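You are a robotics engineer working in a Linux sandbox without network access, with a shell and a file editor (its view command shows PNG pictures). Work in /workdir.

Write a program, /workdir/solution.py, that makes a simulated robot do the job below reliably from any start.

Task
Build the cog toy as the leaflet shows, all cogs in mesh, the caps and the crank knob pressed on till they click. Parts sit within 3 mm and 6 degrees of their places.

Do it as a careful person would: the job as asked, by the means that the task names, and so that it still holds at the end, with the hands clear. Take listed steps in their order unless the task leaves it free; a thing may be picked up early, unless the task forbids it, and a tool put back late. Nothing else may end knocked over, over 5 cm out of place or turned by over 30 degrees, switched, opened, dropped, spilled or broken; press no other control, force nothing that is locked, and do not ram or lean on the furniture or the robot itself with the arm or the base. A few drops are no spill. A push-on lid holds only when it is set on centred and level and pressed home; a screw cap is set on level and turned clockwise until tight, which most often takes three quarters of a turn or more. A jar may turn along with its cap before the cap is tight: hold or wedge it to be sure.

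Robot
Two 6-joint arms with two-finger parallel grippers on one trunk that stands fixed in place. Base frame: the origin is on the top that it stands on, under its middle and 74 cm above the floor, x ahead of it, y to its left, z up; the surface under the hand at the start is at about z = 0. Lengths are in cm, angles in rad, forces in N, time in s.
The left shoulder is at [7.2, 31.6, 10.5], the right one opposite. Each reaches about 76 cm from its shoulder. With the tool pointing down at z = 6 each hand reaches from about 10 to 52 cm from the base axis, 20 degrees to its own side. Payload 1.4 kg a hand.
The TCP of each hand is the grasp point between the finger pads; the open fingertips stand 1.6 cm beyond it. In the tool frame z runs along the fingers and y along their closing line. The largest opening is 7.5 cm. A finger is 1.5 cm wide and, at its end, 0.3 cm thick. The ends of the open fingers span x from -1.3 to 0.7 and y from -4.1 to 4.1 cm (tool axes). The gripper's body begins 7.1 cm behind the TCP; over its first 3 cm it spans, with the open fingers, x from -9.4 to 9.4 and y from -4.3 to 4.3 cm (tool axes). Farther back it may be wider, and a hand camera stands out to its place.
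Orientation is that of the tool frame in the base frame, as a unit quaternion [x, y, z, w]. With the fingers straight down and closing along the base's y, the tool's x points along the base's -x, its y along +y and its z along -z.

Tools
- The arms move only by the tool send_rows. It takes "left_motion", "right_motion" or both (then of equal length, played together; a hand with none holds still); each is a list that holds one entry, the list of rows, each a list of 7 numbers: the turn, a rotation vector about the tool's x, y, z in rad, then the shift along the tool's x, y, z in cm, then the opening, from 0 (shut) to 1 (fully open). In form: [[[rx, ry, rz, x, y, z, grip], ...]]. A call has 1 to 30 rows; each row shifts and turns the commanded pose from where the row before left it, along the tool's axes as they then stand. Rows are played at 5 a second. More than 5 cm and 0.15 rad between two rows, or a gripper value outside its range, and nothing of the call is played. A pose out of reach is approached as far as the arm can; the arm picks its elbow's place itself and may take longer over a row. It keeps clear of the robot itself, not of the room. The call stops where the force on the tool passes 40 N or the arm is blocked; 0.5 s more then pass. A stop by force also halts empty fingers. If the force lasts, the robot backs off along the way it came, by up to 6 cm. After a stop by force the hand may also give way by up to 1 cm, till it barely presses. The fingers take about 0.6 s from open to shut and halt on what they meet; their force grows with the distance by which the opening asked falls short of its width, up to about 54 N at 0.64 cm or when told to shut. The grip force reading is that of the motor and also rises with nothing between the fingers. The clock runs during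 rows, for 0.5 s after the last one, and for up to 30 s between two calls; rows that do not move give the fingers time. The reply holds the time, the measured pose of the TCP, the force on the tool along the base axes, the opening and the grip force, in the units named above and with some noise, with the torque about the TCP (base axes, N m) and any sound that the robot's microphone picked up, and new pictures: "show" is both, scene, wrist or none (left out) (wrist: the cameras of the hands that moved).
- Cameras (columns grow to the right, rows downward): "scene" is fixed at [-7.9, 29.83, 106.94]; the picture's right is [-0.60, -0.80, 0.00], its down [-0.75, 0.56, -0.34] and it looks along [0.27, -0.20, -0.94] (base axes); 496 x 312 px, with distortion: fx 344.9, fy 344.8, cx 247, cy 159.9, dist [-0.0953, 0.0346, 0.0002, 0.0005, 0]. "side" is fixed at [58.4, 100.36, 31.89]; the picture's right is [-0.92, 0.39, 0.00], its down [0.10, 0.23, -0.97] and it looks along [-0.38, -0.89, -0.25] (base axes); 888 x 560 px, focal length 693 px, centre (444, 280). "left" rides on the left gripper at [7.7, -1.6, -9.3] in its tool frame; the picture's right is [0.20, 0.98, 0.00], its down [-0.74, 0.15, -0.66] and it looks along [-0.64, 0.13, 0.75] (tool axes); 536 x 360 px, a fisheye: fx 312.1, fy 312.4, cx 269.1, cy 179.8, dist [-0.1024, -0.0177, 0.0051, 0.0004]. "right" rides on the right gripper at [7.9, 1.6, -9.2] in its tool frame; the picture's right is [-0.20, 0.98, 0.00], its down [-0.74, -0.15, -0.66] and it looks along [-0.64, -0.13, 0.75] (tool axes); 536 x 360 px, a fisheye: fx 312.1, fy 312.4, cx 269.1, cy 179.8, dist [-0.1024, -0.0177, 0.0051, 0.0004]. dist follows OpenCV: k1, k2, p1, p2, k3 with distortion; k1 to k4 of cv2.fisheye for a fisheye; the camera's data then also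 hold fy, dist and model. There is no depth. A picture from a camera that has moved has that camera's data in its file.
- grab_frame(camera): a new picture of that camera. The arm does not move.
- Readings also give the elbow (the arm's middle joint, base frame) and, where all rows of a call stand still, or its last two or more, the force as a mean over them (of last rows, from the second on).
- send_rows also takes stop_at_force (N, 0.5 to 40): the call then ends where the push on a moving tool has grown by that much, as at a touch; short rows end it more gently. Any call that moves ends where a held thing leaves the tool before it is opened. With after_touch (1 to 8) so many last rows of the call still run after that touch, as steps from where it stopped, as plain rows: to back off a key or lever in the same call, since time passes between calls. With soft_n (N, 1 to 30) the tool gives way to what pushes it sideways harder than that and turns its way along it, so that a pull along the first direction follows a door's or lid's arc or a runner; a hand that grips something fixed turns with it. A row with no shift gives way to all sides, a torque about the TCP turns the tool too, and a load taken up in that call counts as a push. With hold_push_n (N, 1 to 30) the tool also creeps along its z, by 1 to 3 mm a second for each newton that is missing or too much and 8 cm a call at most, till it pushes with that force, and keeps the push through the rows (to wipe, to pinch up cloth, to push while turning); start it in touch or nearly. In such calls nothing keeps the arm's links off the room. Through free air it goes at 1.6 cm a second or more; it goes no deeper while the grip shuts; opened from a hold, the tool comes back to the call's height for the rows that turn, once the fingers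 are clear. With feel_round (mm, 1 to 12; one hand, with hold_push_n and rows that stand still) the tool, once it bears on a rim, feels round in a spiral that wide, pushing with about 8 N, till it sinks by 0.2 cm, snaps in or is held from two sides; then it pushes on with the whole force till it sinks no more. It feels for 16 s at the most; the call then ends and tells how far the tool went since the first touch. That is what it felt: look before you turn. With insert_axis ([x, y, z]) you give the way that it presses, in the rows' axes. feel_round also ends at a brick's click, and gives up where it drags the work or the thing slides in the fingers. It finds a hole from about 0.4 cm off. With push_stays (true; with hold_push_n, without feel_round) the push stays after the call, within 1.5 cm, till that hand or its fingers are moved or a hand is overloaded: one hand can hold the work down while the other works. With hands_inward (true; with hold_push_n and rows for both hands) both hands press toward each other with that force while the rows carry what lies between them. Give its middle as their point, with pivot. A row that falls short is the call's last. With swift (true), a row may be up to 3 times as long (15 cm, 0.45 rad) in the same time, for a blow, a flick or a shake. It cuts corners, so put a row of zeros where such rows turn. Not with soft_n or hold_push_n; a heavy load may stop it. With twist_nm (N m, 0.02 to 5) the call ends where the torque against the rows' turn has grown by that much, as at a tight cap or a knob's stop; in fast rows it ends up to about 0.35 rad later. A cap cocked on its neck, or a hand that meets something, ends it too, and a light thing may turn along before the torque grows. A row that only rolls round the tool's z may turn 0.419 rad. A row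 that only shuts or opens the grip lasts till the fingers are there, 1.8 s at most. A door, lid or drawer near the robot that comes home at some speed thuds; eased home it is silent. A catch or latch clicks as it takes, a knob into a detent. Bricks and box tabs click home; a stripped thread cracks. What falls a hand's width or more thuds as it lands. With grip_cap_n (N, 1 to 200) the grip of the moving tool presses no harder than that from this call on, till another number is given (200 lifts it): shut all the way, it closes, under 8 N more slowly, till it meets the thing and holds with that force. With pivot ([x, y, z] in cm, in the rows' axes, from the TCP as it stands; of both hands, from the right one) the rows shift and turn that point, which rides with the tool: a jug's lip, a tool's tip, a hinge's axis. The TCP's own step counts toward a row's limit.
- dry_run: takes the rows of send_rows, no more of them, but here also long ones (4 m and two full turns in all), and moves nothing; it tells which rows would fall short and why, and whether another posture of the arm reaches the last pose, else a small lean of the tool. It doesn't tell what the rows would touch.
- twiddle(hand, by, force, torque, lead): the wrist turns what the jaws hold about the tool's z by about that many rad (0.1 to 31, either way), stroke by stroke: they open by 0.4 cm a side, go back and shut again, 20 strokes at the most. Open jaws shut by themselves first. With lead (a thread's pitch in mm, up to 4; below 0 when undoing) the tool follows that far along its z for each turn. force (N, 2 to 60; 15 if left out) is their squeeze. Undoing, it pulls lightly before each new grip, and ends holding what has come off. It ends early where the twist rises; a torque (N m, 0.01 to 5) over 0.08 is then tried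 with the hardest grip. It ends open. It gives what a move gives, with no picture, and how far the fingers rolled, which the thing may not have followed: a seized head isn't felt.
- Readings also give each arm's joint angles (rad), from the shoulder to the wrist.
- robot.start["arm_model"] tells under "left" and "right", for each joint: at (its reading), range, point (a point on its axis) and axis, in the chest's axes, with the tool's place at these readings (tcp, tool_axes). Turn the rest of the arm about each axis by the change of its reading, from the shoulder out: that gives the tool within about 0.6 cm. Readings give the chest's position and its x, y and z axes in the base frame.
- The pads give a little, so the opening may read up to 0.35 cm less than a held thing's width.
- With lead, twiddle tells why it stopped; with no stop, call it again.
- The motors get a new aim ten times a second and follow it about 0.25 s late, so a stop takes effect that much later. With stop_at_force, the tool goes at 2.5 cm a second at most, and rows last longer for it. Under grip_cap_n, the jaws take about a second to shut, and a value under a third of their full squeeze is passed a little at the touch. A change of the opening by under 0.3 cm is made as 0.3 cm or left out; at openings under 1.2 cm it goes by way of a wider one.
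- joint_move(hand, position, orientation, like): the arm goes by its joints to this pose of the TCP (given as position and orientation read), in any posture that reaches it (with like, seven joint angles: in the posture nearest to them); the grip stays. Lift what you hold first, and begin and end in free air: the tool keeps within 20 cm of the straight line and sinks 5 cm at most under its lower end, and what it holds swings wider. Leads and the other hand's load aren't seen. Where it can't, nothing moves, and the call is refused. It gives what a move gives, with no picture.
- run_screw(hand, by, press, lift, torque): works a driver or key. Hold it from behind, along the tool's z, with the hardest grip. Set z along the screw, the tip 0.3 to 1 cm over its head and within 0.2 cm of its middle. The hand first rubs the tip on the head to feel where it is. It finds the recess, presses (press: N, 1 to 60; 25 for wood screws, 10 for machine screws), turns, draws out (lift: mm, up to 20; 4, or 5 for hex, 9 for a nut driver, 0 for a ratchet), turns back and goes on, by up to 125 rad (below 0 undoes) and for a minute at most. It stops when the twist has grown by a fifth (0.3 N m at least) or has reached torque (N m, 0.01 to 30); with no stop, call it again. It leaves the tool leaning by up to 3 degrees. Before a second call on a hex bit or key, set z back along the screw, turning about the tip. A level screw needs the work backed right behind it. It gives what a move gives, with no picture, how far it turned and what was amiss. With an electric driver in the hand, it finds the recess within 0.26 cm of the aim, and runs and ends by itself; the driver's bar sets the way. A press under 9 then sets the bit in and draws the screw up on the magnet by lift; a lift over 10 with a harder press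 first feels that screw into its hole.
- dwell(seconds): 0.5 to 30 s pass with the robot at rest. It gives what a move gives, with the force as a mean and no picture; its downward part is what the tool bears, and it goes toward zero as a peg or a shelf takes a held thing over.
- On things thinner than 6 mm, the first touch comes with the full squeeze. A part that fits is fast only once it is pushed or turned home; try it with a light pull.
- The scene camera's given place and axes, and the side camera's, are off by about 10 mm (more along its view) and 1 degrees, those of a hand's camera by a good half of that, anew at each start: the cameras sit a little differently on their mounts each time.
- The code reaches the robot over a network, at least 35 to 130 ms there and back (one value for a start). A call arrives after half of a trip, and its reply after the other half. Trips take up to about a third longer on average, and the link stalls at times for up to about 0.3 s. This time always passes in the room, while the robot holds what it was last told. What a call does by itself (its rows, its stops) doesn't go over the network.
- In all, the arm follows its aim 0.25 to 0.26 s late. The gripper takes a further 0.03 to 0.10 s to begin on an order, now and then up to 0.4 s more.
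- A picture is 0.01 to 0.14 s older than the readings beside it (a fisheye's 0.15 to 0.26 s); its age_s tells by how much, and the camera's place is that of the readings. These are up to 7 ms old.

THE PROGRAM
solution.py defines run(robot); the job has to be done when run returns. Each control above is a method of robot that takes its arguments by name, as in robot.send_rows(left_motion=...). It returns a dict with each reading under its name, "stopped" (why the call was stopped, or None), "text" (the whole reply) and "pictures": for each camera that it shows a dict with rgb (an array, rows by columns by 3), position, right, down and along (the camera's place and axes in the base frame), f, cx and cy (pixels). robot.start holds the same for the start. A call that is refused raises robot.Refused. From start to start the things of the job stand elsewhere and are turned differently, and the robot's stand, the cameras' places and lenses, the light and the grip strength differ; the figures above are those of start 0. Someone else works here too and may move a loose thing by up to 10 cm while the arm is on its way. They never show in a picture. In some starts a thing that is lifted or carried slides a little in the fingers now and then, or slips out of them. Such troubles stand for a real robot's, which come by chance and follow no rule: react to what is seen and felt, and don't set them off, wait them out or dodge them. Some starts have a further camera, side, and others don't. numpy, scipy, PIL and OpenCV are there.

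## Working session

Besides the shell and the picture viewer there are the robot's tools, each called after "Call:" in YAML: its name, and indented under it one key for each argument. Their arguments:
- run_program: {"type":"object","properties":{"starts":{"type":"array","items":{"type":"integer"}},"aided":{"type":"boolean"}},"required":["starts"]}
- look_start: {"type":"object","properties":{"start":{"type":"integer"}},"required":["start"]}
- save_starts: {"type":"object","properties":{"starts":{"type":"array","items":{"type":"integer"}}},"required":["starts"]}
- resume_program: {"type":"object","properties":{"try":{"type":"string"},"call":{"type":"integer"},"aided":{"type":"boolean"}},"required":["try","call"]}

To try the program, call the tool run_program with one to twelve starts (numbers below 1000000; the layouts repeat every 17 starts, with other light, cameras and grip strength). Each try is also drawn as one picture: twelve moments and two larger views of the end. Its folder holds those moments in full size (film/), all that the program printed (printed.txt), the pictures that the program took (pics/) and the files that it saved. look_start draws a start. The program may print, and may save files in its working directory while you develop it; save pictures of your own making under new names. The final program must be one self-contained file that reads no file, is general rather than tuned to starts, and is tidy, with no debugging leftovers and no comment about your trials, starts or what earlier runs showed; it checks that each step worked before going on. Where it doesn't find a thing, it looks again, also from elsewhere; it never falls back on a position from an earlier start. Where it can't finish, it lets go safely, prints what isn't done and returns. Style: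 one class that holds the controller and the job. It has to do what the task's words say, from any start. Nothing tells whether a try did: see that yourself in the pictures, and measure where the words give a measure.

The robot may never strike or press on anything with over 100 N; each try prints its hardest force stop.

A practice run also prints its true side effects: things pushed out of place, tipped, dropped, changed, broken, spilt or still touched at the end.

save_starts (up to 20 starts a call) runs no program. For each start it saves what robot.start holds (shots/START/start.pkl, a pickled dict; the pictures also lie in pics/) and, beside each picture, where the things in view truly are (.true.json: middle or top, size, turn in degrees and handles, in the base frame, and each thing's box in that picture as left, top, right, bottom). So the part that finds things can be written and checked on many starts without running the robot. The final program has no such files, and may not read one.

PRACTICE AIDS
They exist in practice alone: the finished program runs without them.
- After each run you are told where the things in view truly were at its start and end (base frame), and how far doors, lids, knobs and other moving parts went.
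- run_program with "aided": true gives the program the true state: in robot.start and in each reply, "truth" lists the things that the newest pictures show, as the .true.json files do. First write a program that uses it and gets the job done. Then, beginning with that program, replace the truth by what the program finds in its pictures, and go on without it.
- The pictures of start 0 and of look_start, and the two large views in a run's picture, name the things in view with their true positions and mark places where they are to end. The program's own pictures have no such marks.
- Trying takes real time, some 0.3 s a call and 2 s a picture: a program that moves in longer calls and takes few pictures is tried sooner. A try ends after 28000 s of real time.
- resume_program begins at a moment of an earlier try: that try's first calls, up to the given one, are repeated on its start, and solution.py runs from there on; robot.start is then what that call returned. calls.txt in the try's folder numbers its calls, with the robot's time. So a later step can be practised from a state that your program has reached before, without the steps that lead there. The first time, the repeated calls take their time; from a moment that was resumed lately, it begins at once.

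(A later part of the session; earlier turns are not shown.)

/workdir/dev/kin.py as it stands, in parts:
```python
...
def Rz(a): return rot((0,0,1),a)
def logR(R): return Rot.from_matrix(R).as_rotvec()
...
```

Call:
run_program:
  starts: [2]
  aided: true

```text
start 2: the program ran to its end; ended at 119 s after 128 calls; force stops 0; side effects: none; picture: runs/004_start2/film.png
truly, at the start (base frame, cm): cog board middle [22.9, -0.6, 3.7], turned -103.0 degrees; red cog middle [46.7, -36.4, 1.1], turned -103.0 degrees; tall spacer middle [8.8, 14.0, 1.2], turned -39.0 degrees; yellow cog middle [40.3, 9.1, 1.4], turned -106.0 degrees; short spacer middle [38.9, 36.5, 0.5], turned -115.0 degrees; green cog middle [39.4, -24.8, 1.1], turned 0.0 degrees; short spacer middle [11.9, 23.5, 0.5], turned 74.0 degrees; blue cog middle [18.1, 41.3, 1.1], turned 75.0 degrees; short spacer middle [14.3, -29.1, 0.5], turned 34.0 degrees; purple cog middle [47.1, -6.9, 1.1], turned -62.0 degrees; short spacer middle [35.9, -31.2, 0.5], turned 150.0 degrees; axle cap middle [37.7, 30.8, 0.8], turned 150.0 degrees; axle cap middle [18.8, 23.6, 0.8], turned 91.0 degrees; axle cap middle [37.6, 22.6, 0.8], turned 176.0 degrees; axle cap middle [35.1, -38.7, 0.8], turned 165.0 degrees; axle cap middle [19.2, -20.4, 0.8], turned -146.0 degrees
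truly, at the end (base frame, cm): cog board middle [22.9, -0.6, 3.7], turned -103.0 degrees; red cog middle [46.7, -36.4, 1.1], turned -103.0 degrees; tall spacer middle [8.8, 14.0, 1.2], turned -39.0 degrees; yellow cog middle [40.3, 9.1, 1.4], turned -106.0 degrees; short spacer middle [38.9, 36.5, 0.5], turned -115.0 degrees; green cog middle [39.4, -24.8, 1.1], turned 0.0 degrees; short spacer middle [11.9, 23.5, 0.5], turned 74.0 degrees; blue cog middle [18.1, 41.3, 1.1], turned 75.0 degrees; short spacer middle [14.3, -29.1, 0.5], turned 34.0 degrees; purple cog middle [47.1, -6.9, 1.1], turned -62.0 degrees; short spacer middle [35.9, -31.2, 0.5], turned 150.0 degrees; axle cap middle [37.7, 30.8, 0.8], turned 150.0 degrees; axle cap middle [18.8, 23.6, 0.8], turned 91.0 degrees; axle cap middle [37.6, 22.6, 0.8], turned 176.0 degrees; axle cap middle [35.1, -38.7, 0.8], turned 165.0 degrees; axle cap middle [19.2, -20.4, 0.8], turned -146.0 degrees
 0.11 -0.1 ] [-0.6, 0.0, 0.1] 96.7 None []
cmd [ 38.8  -35.15   4.5 ] err [ 0.26 -0.11 -0.32] dr [ 0.08  0.59 -0.06] [1.4, -0.5, 0.4] 98.1 None []
cmd [ 38.8  -35.15  12.  ] err [-0.35  0.06 -0.15] dr [ 0.01 -0.11  0.05] [0.8, -0.1, -1.0] 99.3 None []
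cmd [ 33.47 -25.72   9.  ] err [ 0.28 -0.18  0.44] dr [ 0.21 -1.25 -0.21] [-0.4, 0.2, -0.1] 100.8 None []
cmd [ 33.47 -25.72   5.  ] err [-0.2   0.06  0.  ] dr [-0.12  0.62  0.14] [0.7, -0.3, 0.0] 102.0 None []
cmd [ 36.44 -25.26   5.5 ] err [-0.3  -0.05 -0.25] dr [-0.14  0.33  0.02] [-1.1, 0.7, 0.1] 103.3 None []
cmd [ 31.49 -26.03   4.5 ] err [ 0.33  0.1  -0.01] dr [-0.12  0.01 -0.04] [0.2, 1.0, 1.0] 104.7 None []
cmd [ 31.49 -26.03  12.  ] err [-0.1  -0.05 -0.26] dr [-0.12  0.01 -0.04] [-0.7, 1.0, -0.8] 105.9 None []
cmd [35.18 12.22  9.  ] err [0.16 0.08 0.  ] dr [-0.08  0.14  0.99] [-2.7, 1.4, -0.5] 108.0 None []
cmd [35.18 12.22  5.  ] err [-0.05 -0.04  0.21] dr [-0.24 -0.05 -0.23] [-1.2, 1.0, -0.4] 109.2 None []
cmd [37.74 10.66  5.5 ] err [-0.01  0.09 -0.14] dr [ 0.2  0.3 -0.2] [-0.7, 0.2, -0.3] 110.5 None []
cmd [33.47 13.26  4.5 ] err [ 0.09 -0.13 -0.28] dr [0.41 0.09 0.06] [1.2, -0.5, -0.2] 111.9 None []
cmd [33.47 13.26 12.  ] err [-0.14  0.03 -0.22] dr [0.08 0.18 0.02] [-0.2, -0.4, 0.6] 113.1 None []
cmd [13.71 37.21  9.  ] err [ 1.15 -0.94  0.29] dr [-0.22 -1.32 -3.45] [0.1, 0.6, -0.4] 115.8 None ["left hand out of reach, approached as far as the arm can: row 11 (row 11: the arm would meet the robot's body; short by 1.4 cm and 0.052 rad)"]
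cmd [13.71 37.21  5.  ] err [ 1.13 -0.94  4.29] dr [ 3.19 -5.03 -3.3 ] [0.5, 0.6, 0.3] 116.6 None ["left hand out of reach, approached as far as the arm can: row 1 (row 1: the arm would meet the robot's body; short by 2.3 cm and 0.052 rad)"]
cmd [15.9  39.26  5.5 ] err [-1.06 -3.    3.78] dr [-0.11 -1.28 -3.34] [1.3, -0.2, 0.8] 117.4 None ["left hand out of reach, approached as far as the arm can: row 1 (row 1: the arm would meet the robot's body; short by 2.5 cm and 0.035 rad)"]
cmd [12.25 35.85  4.5 ] err [2.59 0.41 4.78] dr [-10.01  10.    -3.45] [-0.1, 0.7, -0.5] 118.2 None ["left hand out of reach, approached as far as the arm can: row 1 (row 1: the arm would meet the robot's body; short by 1.8 cm and 0.087 rad)"]
cmd [12.25 35.85 12.  ] err [ 2.53  0.36 -2.66] dr [-9.84  9.95 -3.65] [-0.3, -0.2, -0.9] 119.1 None ["left hand out of reach, approached as far as the arm can: row 1 (row 1: the arm would meet the robot's body; short by 1.2 cm and 0.087 rad)"]
```

```bash
cd /workdir; python3 -c "
import pickle,cv2,numpy as np
L=pickle.load(open('runs/004_start2/log.pkl','rb'))
print([(i,l['tag']) for i,l in enumerate(L)][44:])
ims=[l['pic']['rgb'][...,::-1] for l in L]
a=[ims[i] for i in (0,3,6,24,27,30,47,48,51,52,55,56)]
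cv2.imwrite('v/a.png',np.vstack([np.hstack(a[j:j+3]) for j in range(0,12,3)]))
print(L[0]['g'].get('truth')[:2]); print({k:v for k,v in L[0]['pic'].items() if k!='rgb'})
"
```

```text
[(44, 'board'), (45, 'home'), (46, 'red cog'), (47, 'red cog'), (48, 'red cog'), (49, 'red cog'), (50, 'green cog'), (51, 'green cog'), (52, 'green cog'), (53, 'green cog'), (54, 'yellow cog'), (55, 'yellow cog'), (56, 'yellow cog'), (57, 'yellow cog'), (58, 'blue cog'), (59, 'blue cog'), (60, 'blue cog'), (61, 'blue cog')]
[{'name': 'cog board', 'centre': [22.9, -0.6, 3.7], 'size': [29.6, 16.0, 7.5], 'yaw': -103.0, 'tilt': 0, 'foot_top_z': [0.0, 7.5]}, {'name': 'red cog', 'centre': [46.7, -36.4, 1.1], 'size': [8.8, 8.8, 2.2], 'yaw': -103.0, 'tilt': 0, 'foot_top_z': [0.0, 2.2]}]
{'position': array([  9.49, -12.16,  23.27]), 'right': array([-8.060e-01,  5.919e-01,  6.000e-04]), 'down': array([0.4531, 0.6164, 0.6441]), 'along': array([ 0.3809,  0.5195, -0.765 ]), 'f': 312.1, 'cx': 269.1, 'cy': 179.8, 'fy': 312.4, 'dist': array([-0.1024, -0.0177,  0.0051,  0.0004]), 'model': 'fisheye', 'age_s': 0.22}
```

View /workdir/v/a.png

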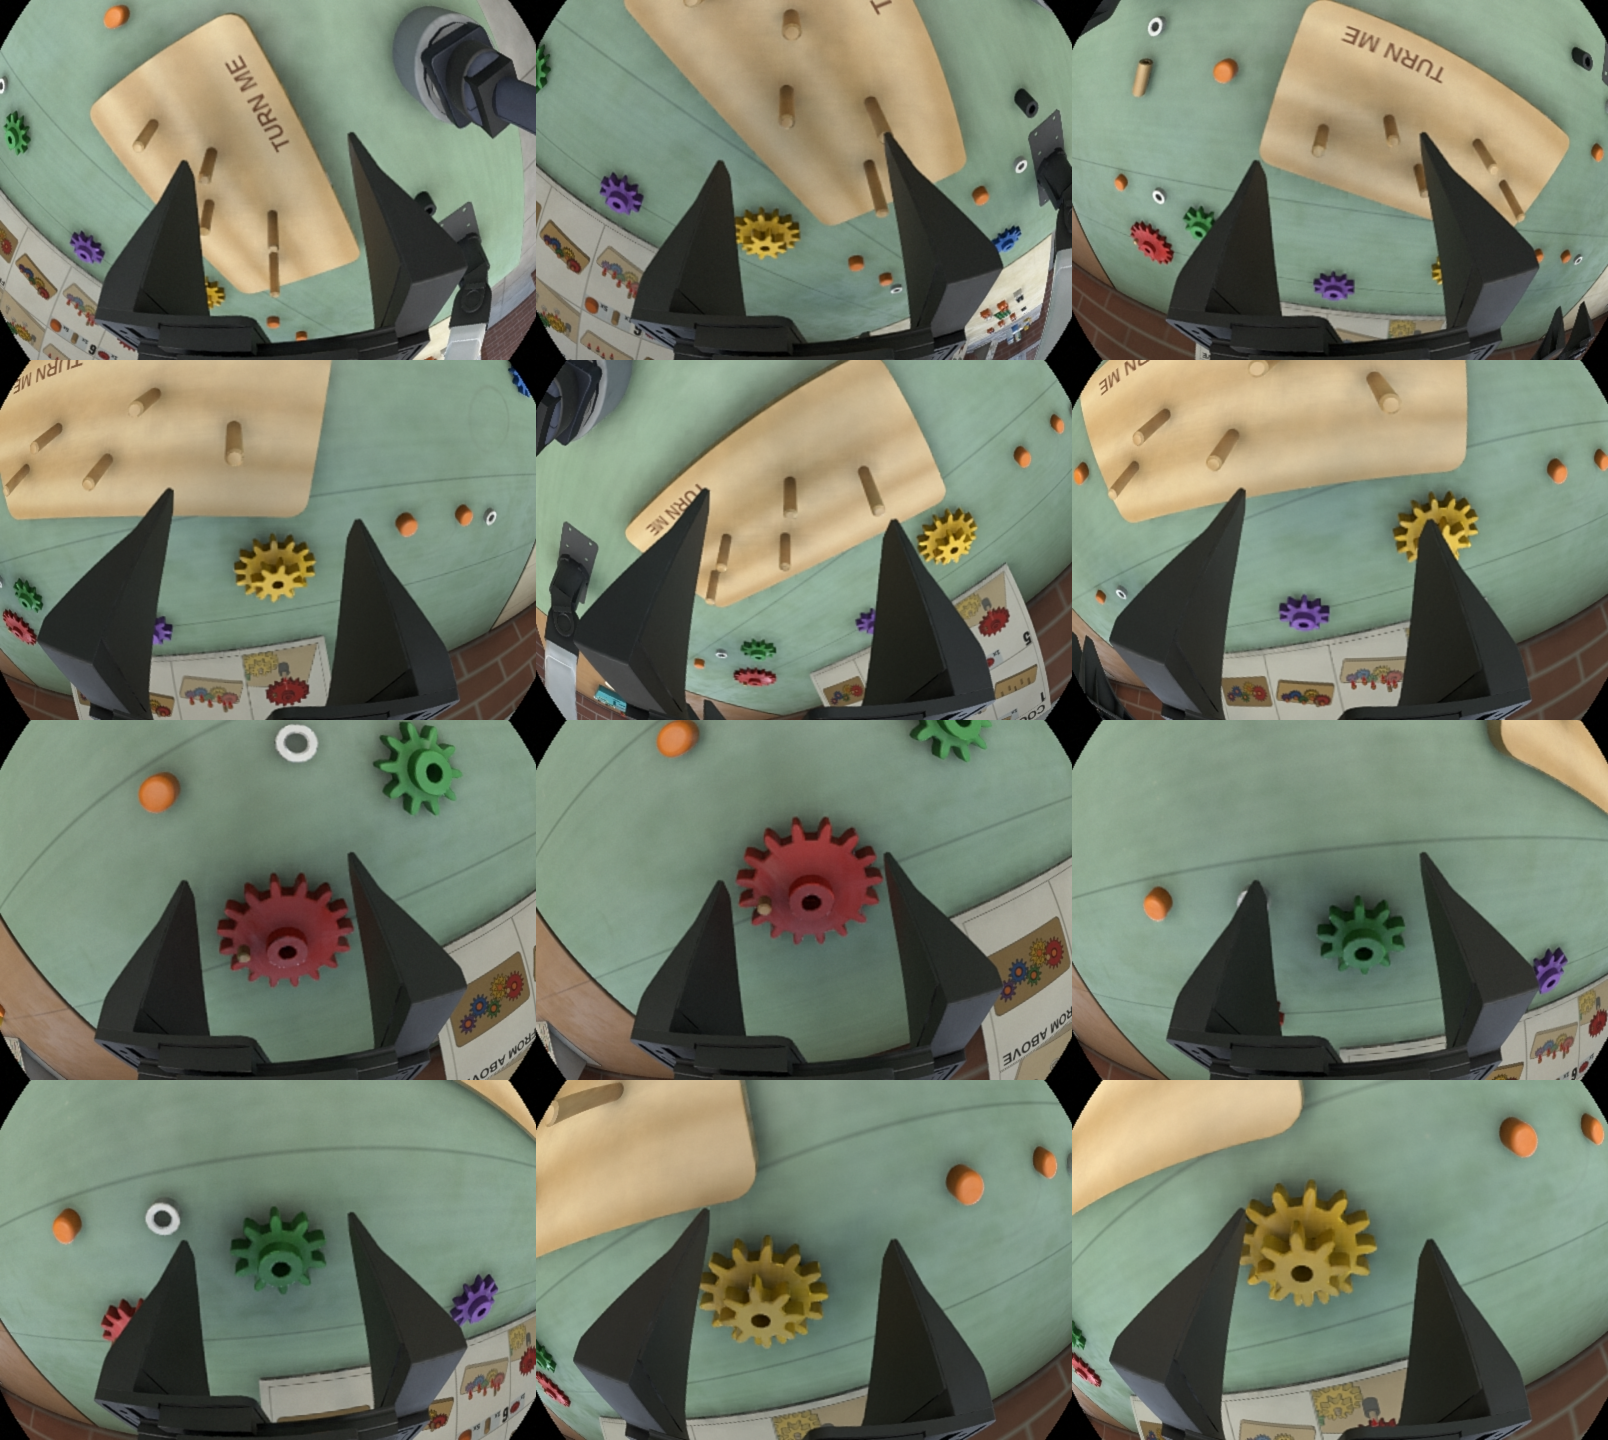

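```bash
cd /workdir; python3 -c "
import pickle,cv2,numpy as np
L=pickle.load(open('runs/004_start2/log.pkl','rb'))
ims=[l['pic']['rgb'][...,::-1] for l in L]
def z(i,x,y,w=100,h=75,g=1.0):
    c=ims[i][y:y+h,x:x+w].astype(float); c=np.clip(c*g,0,255).astype(np.uint8)
    return cv2.resize(c,(500,375),interpolation=cv2.INTER_CUBIC)
a=[z(30,260,0),z(3,200,70),z(24,185,45),z(48,195,90,160,120,1.5),z(52,220,120,132,99,1.5),z(56,160,95,180,135,1.3),z(6,30,10,132,99),z(47,240,0),z(56,400,20)]
cv2.imwrite('v/a.png',np.vstack([np.hstack(a[j:j+3]) for j in range(0,9,3)]))
"
```

```text
(no output)
```

View /workdir/v/a.png

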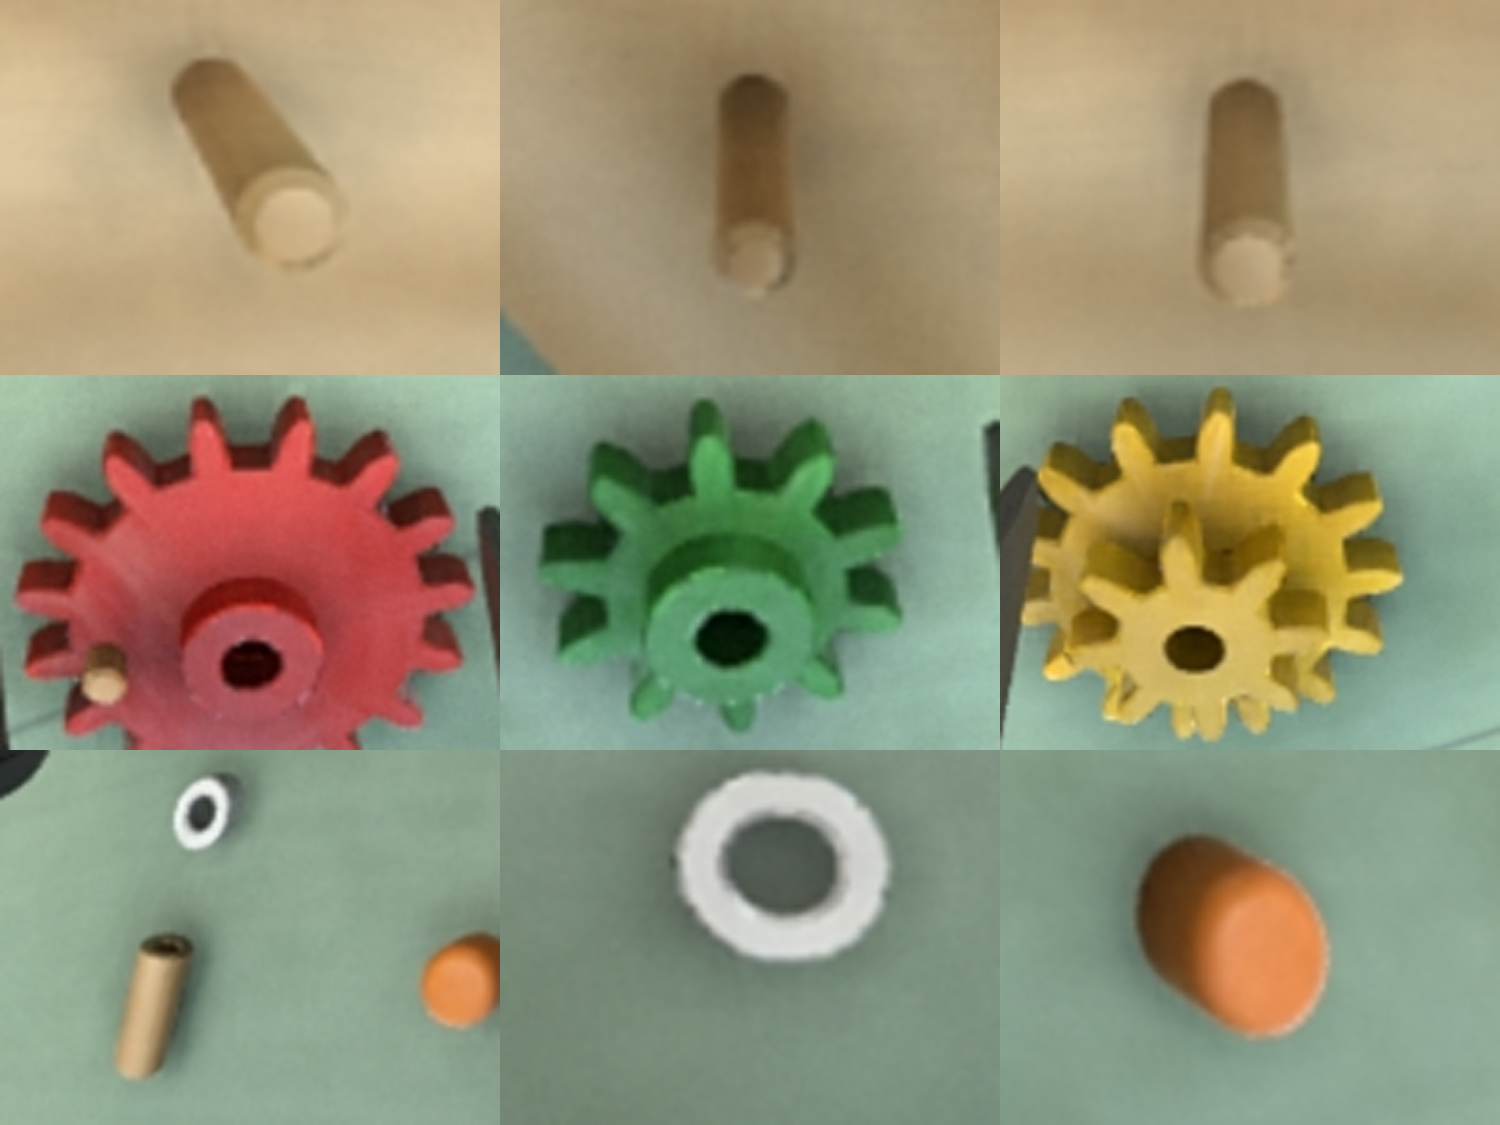

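```bash
cd /workdir/dev; cat > vis0.py <<'EOF'
import numpy as np, cv2
from kin import *
def project(pic,X):
    r=np.hypot(X[...,0],X[...,1])+1e-9; d=pic.get('dist',np.zeros(5))
    if pic.get('model')=='fisheye':
        t=np.arctan2(r,X[...,2]);t2=t*t
        k=t*(1+t2*(d[0]+t2*(d[1]+t2*(d[2]+t2*d[3]))))/r
    else:
        t2=(r/X[...,2])**2; k=(1+t2*(d[0]+t2*(d[1]+t2*d[4])))/X[...,2]
    return np.stack([pic['cx']+pic['f']*k*X[...,0],pic['cy']+pic.get('fy',pic['f'])*k*X[...,1]],-1)
def rays(pic,uv):
    uv=np.asarray(uv,float);x=(uv[...,0]-pic['cx'])/pic['f'];y=(uv[...,1]-pic['cy'])/pic.get('fy',pic['f'])
    r=np.hypot(x,y)+1e-9;d=pic.get('dist',np.zeros(5));t=r.copy()
    fish=pic.get('model')=='fisheye'
    for _ in range(12):
        t2=t*t
        t=r/(1+t2*(d[0]+t2*(d[1]+t2*(d[2]+t2*d[3])))) if fish else r/(1+t2*(d[0]+t2*(d[1]+t2*d[4])))
        if fish: t=np.minimum(t,1.3)
    if not fish:t=np.arctan(t)
    return np.stack([np.sin(t)*x/r,np.sin(t)*y/r,np.cos(t)],-1)
def campose(pic):
    R=Rot.from_matrix(np.array([pic['right'],pic['down'],pic['along']],float).T).as_matrix()
    return np.array(pic['position'],float),R
def samp(img,uv):
    uv=uv.astype(np.float32);sh=uv.shape[:-1];uv=uv.reshape(-1,sh[-1],2)
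    o=cv2.remap(img,uv[...,0],uv[...,1],cv2.INTER_CUBIC,borderMode=cv2.BORDER_REPLICATE)
    return o.reshape(*sh,-1)
def rrect(L,W,r,step=0.4):
    P=[];T=[]
    cs=[(L/2-r,W/2-r),(-L/2+r,W/2-r),(-L/2+r,-W/2+r),(L/2-r,-W/2+r)]
    for i,c in enumerate(cs):
        for a in i*np.pi/2+(np.arange(6)+.5)/6*np.pi/2:
            P.append(np.array(c)+r*np.array([np.cos(a),np.sin(a)]));T.append([-np.sin(a),np.cos(a)])
        a=(i+1)*np.pi/2;n=np.array([np.cos(a),np.sin(a)]);c2=np.array(cs[(i+1)%4]);m=50 if i%2==0 else 26
        for f in (np.arange(m)+.5)/m:
            P.append(np.array(c)*(1-f)+c2*f+r*n);T.append([-n[1],n[0]])
    return np.array(P),np.array(T)
EOF
cat > t1.py <<'EOF'
from vis0 import *
import pickle
L=pickle.load(open('../runs/004_start2/log.pkl','rb'))
Rb=Rz(np.radians(-103));tb=np.array([22.9,-0.6,0])
P,T=rrect(29.6,16,1.5)
out=[]
for i in (0,3,6,24,27,30):
    pic=L[i]['pic'];c,R=campose(pic);im=cv2.resize(pic['rgb'][...,::-1],None,fx=1,fy=1)
    X=np.c_[P,np.full(len(P),1.8)]@Rb.T+tb
    for u in project(pic,(X-c)@R): cv2.circle(im,tuple(int(v) for v in u),1,(0,0,255),-1)
    for t in L[i]['g']['truth']:
        u=project(pic,(np.array(t['centre'])-c)@R);cv2.circle(im,tuple(int(v) for v in u),2,(255,0,0),-1)
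    out.append(im)
cv2.imwrite('../v/a.png',np.vstack([np.hstack(out[:3]),np.hstack(out[3:])]))
EOF
python3 t1.py
```

```text
(no output)
```

View /workdir/v/a.png

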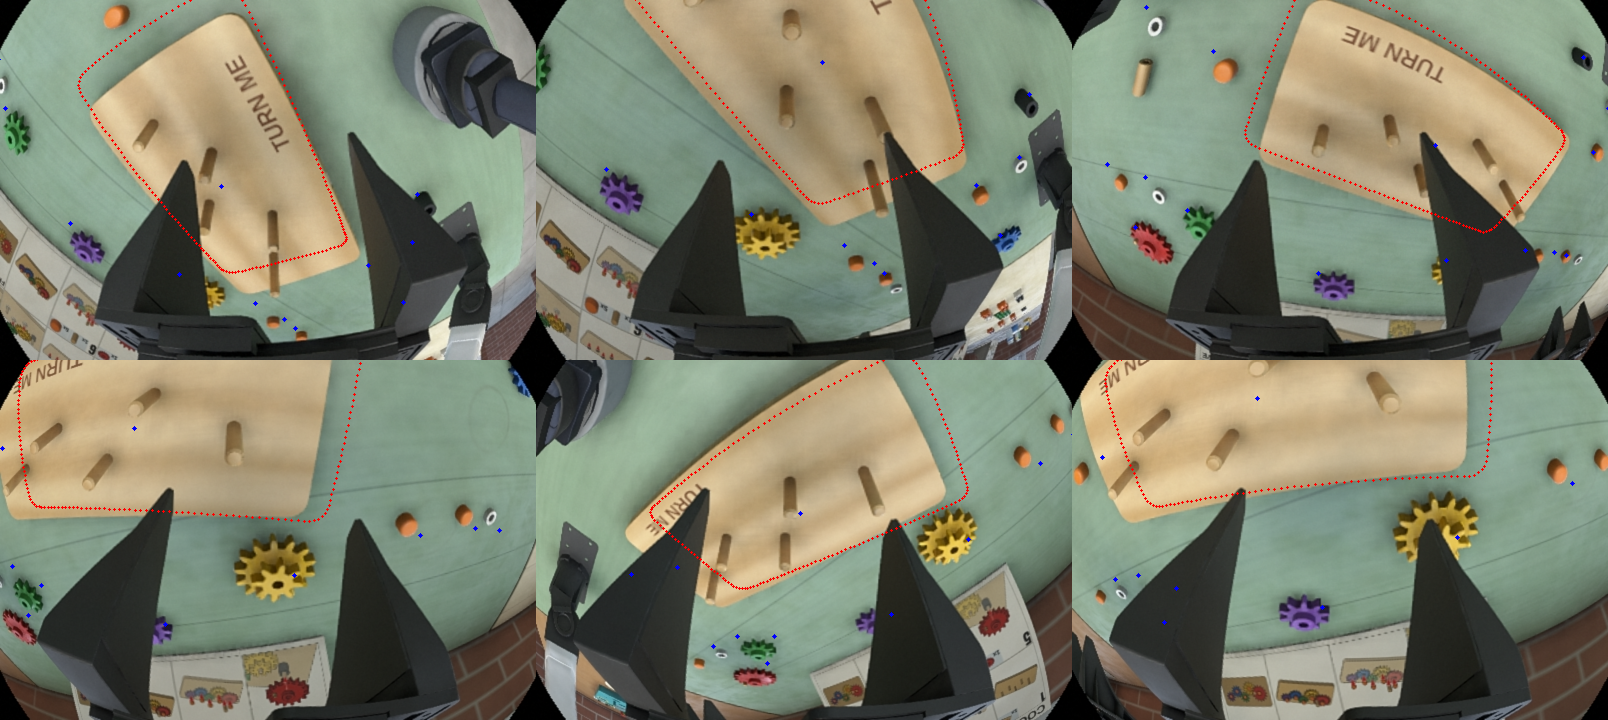

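```bash
cd /workdir/dev; cat > t2.py <<'EOF'
from vis0 import *
import pickle
from scipy.optimize import least_squares
np.set_printoptions(precision=3,suppress=True,linewidth=200)
L=pickle.load(open('../runs/004_start2/log.pkl','rb'))
Rb=Rz(np.radians(-103));tb=np.array([22.9,-0.6,0])
def model(c,H,r,Lx=29.6,Wy=16):
    P,T=rrect(Lx,Wy,r);N=np.c_[T[:,1],-T[:,0]]
    cb=(c-tb)@Rb
    facing=((cb[:2]-P)*N).sum(1)>0
    return np.c_[P,np.where(facing,0,H)]@Rb.T+tb,np.c_[N,0*P[:,0]]@Rb.T,facing
def measure(pic,c,R,X,N,w):
    rgb=pic['rgb'].astype(np.float32)
    u=project(pic,(X-c)@R);n=project(pic,(X+0.05*N-c)@R)-u
    T=np.cross([0,0,1.],N);t=project(pic,(X+0.05*T-c)@R)-u;t/=np.linalg.norm(t,axis=1)[:,None]
    n2=np.c_[t[:,1],-t[:,0]];n=n2*np.sign((n2*n).sum(1))[:,None]
    s=np.arange(-w-3,w+3.1,.5)
    pr=samp(cv2.GaussianBlur(rgb,(0,0),0.7),u[:,None]+n[:,None]*s[None,:,None])
    sc=(pr[...,0]-pr[...,1])
    g=-(sc[:,2:]-sc[:,:-2]);g[:,:5]=0;g[:,-5:]=0
    k=g.argmax(1).clip(5,g.shape[1]-6);i=np.arange(len(k))
    a,b,d=g[i,k-1],g[i,k],g[i,k+1]
    off=s[k+1]+0.5*(0.5*(a-d)/(a-2*b+d-1e-9)).clip(-1,1)
    inn=pr[i,k+1-5];out=pr[i,k+1+5]
    ok=(b>6)&(inn[:,0]-inn[:,1]>12)&(out[:,1]-out[:,0]>5)&(out[:,1]>50)&(u[:,0]>5)&(u[:,0]<530)&(u[:,1]>5)&(u[:,1]<354)&(((X-c)@R)[:,2]>0)&(np.hypot(u[:,0]-269,u[:,1]-180)<265)
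    return ok,u+n*off[:,None],n
res=[]
for i,l in enumerate(L):
    if l['tag']!='board':continue
    pic=l['pic'];c,R=campose(pic);c0,R0=c,R
    for w in (35,20,8,4,3):
        X,N,f=model(c,1.8,1.5);ok,m,n=measure(pic,c,R,X,N,w)
        def r(x): 
            e=((project(pic,(X[ok]-c0-x[:3])@(Rot.from_rotvec(x[3:]).as_matrix()@R0))-m[ok])*n[ok]).sum(1)
            return np.r_[e,x[:3]/1.0,x[3:]/0.08]
        x=least_squares(r,np.r_[c-c0,logR(R@R0.T)],loss='soft_l1',f_scale=max(.4,w/10)).x
        c=c0+x[:3];R=Rot.from_rotvec(x[3:]).as_matrix()@R0
    e=r(x)[:-6]
    res.append(dict(i=i,c=c,R=R,ok=ok,m=m,n=n,f=f))
    if i%4==0:print(i,ok.sum(),'rms %.2f'%e.std(),x[:3],np.degrees(R0.T@x[3:]))
pickle.dump(res,open('t2.pkl','wb'))
for H in (1.4,1.6,1.8,2.0,2.2):
  for rr in (1.2,1.5,1.8,2.0):
    tot=[]
    for d in res[::2]:
        pic=L[d['i']]['pic'];X,N,f=model(d['c'],H,rr);ok,m,n=measure(pic,d['c'],d['R'],X,N,3)
        r=lambda x:((project(pic,(X[ok]-d['c']-x[:3])@(Rot.from_rotvec(x[3:]).as_matrix()@d['R']))-m[ok])*n[ok]).sum(1)
        tot+=list(least_squares(r,np.zeros(6),loss='soft_l1',f_scale=.3).fun)
    print(H,rr,np.abs(tot).mean())
EOF
python3 t2.py
```

```text
0 158 rms 0.31 [-0.103 -0.462  0.863] [ 4.328 -1.781  3.074]
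4 132 rms 0.22 [-0.134 -0.635  0.702] [ 4.366 -1.416  2.482]
8 102 rms 0.23 [ 0.199 -1.226  0.423] [ 4.482 -1.284  2.977]
12 87 rms 0.15 [ 0.058 -1.314  0.162] [3.399 0.387 3.872]
16 117 rms 0.32 [-0.03  -0.156  0.785] [ 4.22  -2.454  2.696]
20 99 rms 0.38 [ 0.353 -0.587  0.686] [ 4.386 -3.257  1.46 ]
24 80 rms 0.12 [ 1.141  0.145 -0.473] [0.972 3.328 3.544]
28 104 rms 0.36 [ 0.801  0.983 -1.164] [-1.21   2.359  3.66 ]
32 95 rms 0.43 [ 1.206  0.424 -0.75 ] [1.619 2.706 3.414]
36 91 rms 0.31 [ 0.937  0.41  -0.794] [0.72  3.    3.333]
40 91 rms 0.15 [ 1.04   0.3   -0.815] [1.402 3.058 3.61 ]
44 105 rms 0.39 [ 0.827  0.112 -0.619] [3.093 3.408 3.072]
1.4 1.2 0.2139348175797875
1.4 1.5 0.14461126589829149
1.4 1.8 0.14518683082384004
1.4 2.0 0.15805089621341673
1.6 1.2 0.25570042669680176
1.6 1.5 0.19105171941704538
1.6 1.8 0.21635749807899154
1.6 2.0 0.2548253290253281
1.8 1.2 0.27112176768855767
1.8 1.5 0.19901573306932327
1.8 1.8 0.2292117920308935
1.8 2.0 0.27712568628785866
2.0 1.2 0.28372380599795766
2.0 1.5 0.2106025096170927
2.0 1.8 0.230092481802657
2.0 2.0 0.2870541920889125
2.2 1.2 0.22236084042427937
2.2 1.5 0.18837439408396586
2.2 1.8 0.20962754783385562
2.2 2.0 0.2576831595899484
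```

```bash
cd /workdir; python3 -c "
import pickle,cv2,numpy as np
def z(s,x,y,w=250,h=125,g=1.0):
    c=cv2.imread(f'shots/{s}/pics/000_side.png')[y:y+h,x:x+w].astype(float); c=np.clip(c*g,0,255).astype(np.uint8)
    return cv2.resize(c,(750,375),interpolation=cv2.INTER_CUBIC)
a=[z(0,300,285),z(0,400,270,150,75),z(0,470,385,150,75),z(2,470,430,200,100),z(2,235,390,120,60),z(16,280,300,150,75)]
cv2.imwrite('v/a.png',np.vstack([np.hstack(a[j:j+2]) for j in range(0,6,2)]))
"
```

```text
(no output)
```

View /workdir/v/a.png

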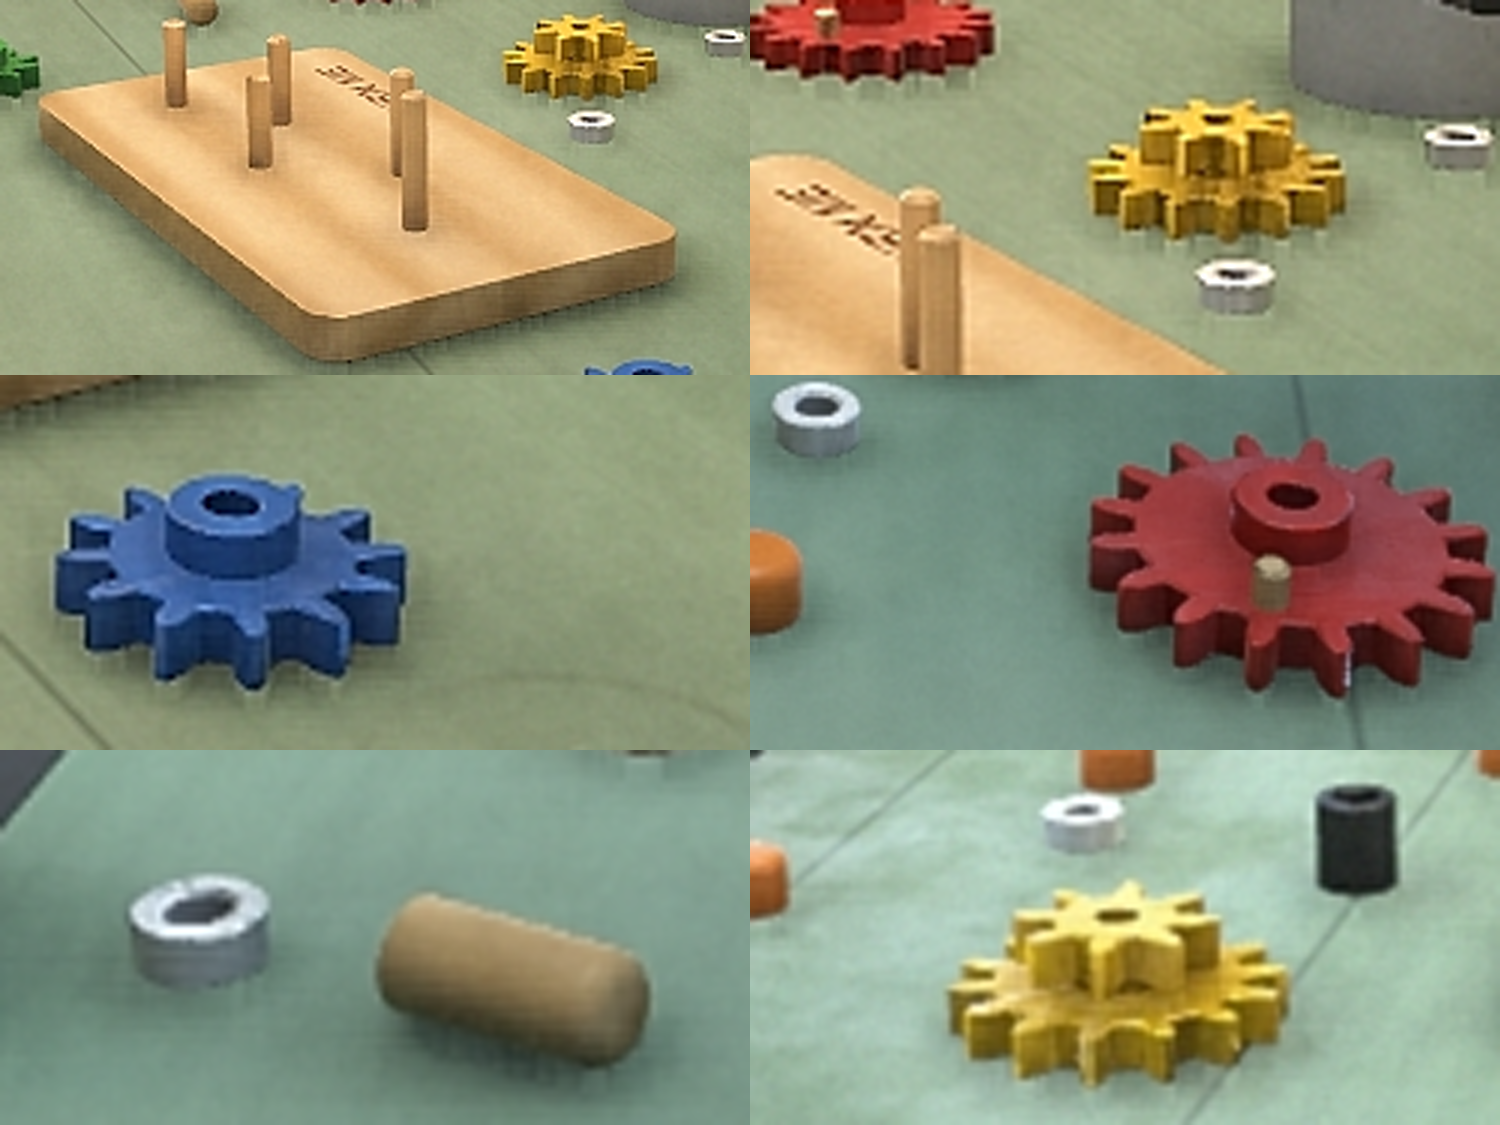

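```bash
cd /workdir/dev; cat > eng.py <<'EOF'
from vis0 import *
def circle(r,n=32):
    a=np.arange(n)*2*np.pi/n
    return r/np.cos(np.pi/n)*np.c_[np.cos(a),np.sin(a)]
def slab(L,W,r):
    out=[]
    for i,(sx,sy) in enumerate(((1,1),(-1,1),(-1,-1),(1,-1))):
        a=(i+np.linspace(0,1,6))*np.pi/2
        out.append(np.c_[sx*(L/2-r)+r*np.cos(a),sy*(W/2-r)+r*np.sin(a)])
    res=[]
    for i in range(4):
        n=50 if i%2==0 else 26
        res+= [out[i],np.linspace(out[i][-1],out[(i+1)%4][0],n+1)[1:-1]]
    return np.vstack(res)
def gear(z,prof=((-0.62,0.30),(0,0.27),(0.39,0.11)),phase=0):
    half=[(z/4+dr,w) for dr,w in prof]
    half=[(np.sqrt(r*r-w*w) if i==0 else r,w) for i,(r,w) in enumerate(half)]
    tooth=np.array([(r,-w) for r,w in half]+half[::-1])
    return np.vstack([tooth@Rz(phase+2*np.pi*k/z)[:2,:2].T for k in range(z)])
class Prism:
    def __init__(s,outline,z0,z1,at=(0,0),fillet=0,bore=False,tag=None,levels=3):
        s.at=np.array(at,float);s.z0=z0;s.z1=z1;s.f=fillet;s.bore=bore;s.tag=tag;s.levels=levels
        s.V=outline;nx=np.roll(outline,-1,0);s.M=(outline+nx)/2
        t=nx-outline;s.T=t/np.linalg.norm(t,axis=1)[:,None];s.N=np.c_[s.T[:,1],-s.T[:,0]]
        d=np.vstack([outline,s.M]);s.ang=np.arctan2(d[:,1],d[:,0]);s.rad=np.hypot(*d.T)
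        o=np.argsort(s.ang);s.ang=s.ang[o];s.rad=s.rad[o];s.rmax=s.rad.max()
    def edges(s,eye):
        """points, tangents, outward directions, usable, is silhouette"""
        e=eye-np.r_[s.at,0];n=len(s.M)
        front=((e[:2]-s.M)*s.N).sum(1)>0
        T=np.c_[s.T,np.zeros(n)];N=np.c_[s.N,np.zeros(n)];up=np.array([0,0,1.])
        P=[];TT=[];O=[];K=[];S=[]
        for z,sg in ((s.z1,1),(s.z0,-1)):
            face=sg*(e[2]-z)>0;p=np.c_[s.M,np.full(n,z)];keep=front|face;sil=front!=face
            if s.bore: keep=np.full(n,face);sil=np.zeros(n,bool)
            elif s.f and sg>0:
                p=p-s.f*(N+up);m=np.cross(T,p-e);m/=np.linalg.norm(m,axis=1)[:,None]
                p=p+s.f*m*np.sign((m*(N+up)).sum(1))[:,None];keep=sil
            P.append(p);TT.append(T);O.append(N+sg*up);K.append(keep);S.append(sil)
        turn=(front!=np.roll(front,1))&(not s.bore);NV=N+np.roll(N,1,0)
        for z in s.z0+(np.arange(s.levels)+.5)/max(s.levels,1)*(s.z1-s.f-s.z0):
            P.append(np.c_[s.V,np.full(n,z)]);TT.append(np.tile(up,(n,1)));O.append(NV);K.append(turn);S.append(turn)
        return np.vstack(P)+np.r_[s.at,0],np.vstack(TT),np.vstack(O),np.concatenate(K),np.concatenate(S)
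    def hit(s,eye,D):
        out=np.full(len(D),np.inf)
        if s.bore: return out
        e=eye-np.r_[s.at,0]
        dz=np.where(np.abs(D[:,2])<1e-9,1e-9,D[:,2]);ta=(s.z0-e[2])/dz;tb=(s.z1-0.4*s.f-e[2])/dz
        a=(D[:,:2]**2).sum(1)+1e-12;b=D[:,:2]@e[:2];disc=b*b-a*(e[:2]@e[:2]-s.rmax**2);q=np.sqrt(np.maximum(disc,0))
        t0=np.maximum(np.maximum(np.minimum(ta,tb),(-b-q)/a),0);t1=np.minimum(np.maximum(ta,tb),(-b+q)/a)
        i=np.flatnonzero((disc>0)&(t1>t0))
        if len(i):
            t=t0[i,None]+(t1-t0)[i,None]*np.linspace(0.02,0.98,12)
            x=e[0]+t*D[i,0,None];y=e[1]+t*D[i,1,None]
            ins=np.hypot(x,y)<np.interp(np.arctan2(y,x),s.ang,s.rad,period=2*np.pi)-0.02
            out[i]=np.where(ins,t,np.inf).min(1)
        return out
def body_edges(shape,eye):
    E=[p.edges(eye) for p in shape]
    return [np.concatenate([e[k] for e in E]) for k in range(5)]+[np.concatenate([np.full(len(e[0]),i) for i,e in enumerate(E)])]
def body_hit(shape,eye,D):
    return np.min([p.hit(eye,D) for p in shape],0)
def unit(v): return v/np.linalg.norm(v,axis=-1,keepdims=True)
def find_edges(img,u,n,w):
    s=np.arange(-w-1.5,w+1.6,.5);t=np.c_[-n[:,1],n[:,0]]
    pr=sum(samp(img,(u+t*k)[:,None]+n[:,None]*s[None,:,None]) for k in (-.7,0,.7))/3
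    g=np.linalg.norm(pr[:,3:]+pr[:,2:-1]-pr[:,1:-2]-pr[:,:-3],axis=2)/2;sm=(s[1:-2]+s[2:-1])/2
    peak=(g[:,1:-1]>=g[:,2:])&(g[:,1:-1]>=g[:,:-2])
    sc=np.where(peak,g[:,1:-1]*np.exp(-.5*(sm[1:-1]/w)**2),0)
    k=sc.argmax(1)+1;i=np.arange(len(k));a,b,c=g[i,k-1],g[i,k],g[i,k+1]
    off=sm[k]+.25*((a-c)/(a-2*b+c-1e-9)).clip(-2,2)
    return off,np.where(sc.max(1)>0,b,0),pr
def finger_mask(pics):
    m=np.median([p['rgb'] for p in pics],0).astype(np.float32)
    dark=np.array([(p['rgb'].max(2)<110)&(p['rgb'].max(2).astype(int)-p['rgb'].min(2)<22) for p in pics]).mean(0)>0.6
    return cv2.dilate(dark.astype(np.uint8),np.ones((9,9)))>0
G0=dict(H=1.8,rc=1.5,ra=.5,ch=.15,chz=.15,hub=1.3,hole=.55,th=1.2,
  g0=-.62,w0=.3,g1=0.,w1=.27,g2=.39,w2=.11,pinr=.4,pind=2.9,pinh=1.0,capr=1.05,capf=.25,caph=1.5,spr=1.0,spi=.55,yph=0.,ygap=1.5,
  x0=-9.,y0=0.,h0=7.5,x1=-4.,y1=-2.,h1=6.5,x2=0.,y2=2.,h2=6.,x3=4.,y3=0.,h3=6.,x4=9.,y4=2.,h4=6.)
def shape_of(name,G):
    prof=((G['g0'],G['w0']),(G['g1'],G['w1']),(G['g2'],G['w2']))
    if name=='cog board':
        out=[Prism(slab(29.6,16,G['rc']),0,G['H'],levels=1)]
        for i in range(5):
            at=(G[f'x{i}'],G[f'y{i}']);h=G[f'h{i}']
            out+=[Prism(circle(G['ra'],16),G['H'],h-G['chz'],at,levels=8),Prism(circle(G['ra']-G['ch'],12),h-0.01,h,at,bore=True)]
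        return out
    if name=='axle cap': return [Prism(circle(G['capr']),0,G['caph'],fillet=G['capf'])]
    if 'spacer' in name:
        h=.9 if 'short' in name else 2.4
        return [Prism(circle(G['spr']),0,h),Prism(circle(G['spi'],20),0,h,bore=True)]
    z=dict(red=16,yellow=14,blue=12,green=10,purple=10)[name.split()[0]]
    out=[Prism(gear(z,prof),0,G['th'],levels=2)]
    if z==14: out+=[Prism(gear(8,prof,G['yph']),G['ygap'],2.7,levels=2),Prism(circle(G['hole'],20),0,2.7,bore=True)]
    else: out+=[Prism(circle(G['hub']),G['th'],2.2,levels=2),Prism(circle(G['hole'],20),0,2.2,bore=True)]
    if z==16: out.append(Prism(circle(G['pinr'],12),G['th'],G['th']+G['pinh'],(G['pind'],0),fillet=.1))
    return out
EOF
cat > t3.py <<'EOF'
from eng import *
import pickle
np.set_printoptions(precision=2,suppress=True,linewidth=200)
L=pickle.load(open('../runs/004_start2/log.pkl','rb'));res=pickle.load(open('t2.pkl','rb'))
Rb=Rz(np.radians(-103));tb=np.array([22.9,-0.6,0])
out=[]
for z in (1.8,6.0):
    x,y=np.meshgrid(np.arange(-16,16,.04),np.arange(9,-9,-.04));X=np.stack([x,y,0*x+z],-1)@Rb.T+tb
    st=[]
    for d in res:
        pic=L[d['i']]['pic'];u=project(pic,(X-d['c'])@d['R']).astype(np.float32)
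        im=cv2.remap(pic['rgb'],u[...,0],u[...,1],cv2.INTER_LINEAR).astype(np.float32)
        im[(im[...,0]-im[...,2]<25)]=np.nan
        st.append(im)
    m=np.nan_to_num(np.nanmedian(st,0))
    out.append(np.clip((m-100)*2+100,0,255).astype(np.uint8)[...,::-1])
cv2.imwrite('../v/a.png',np.vstack(out))
EOF
python3 t3.py 2>/dev/null
```

```text
(no output)
```

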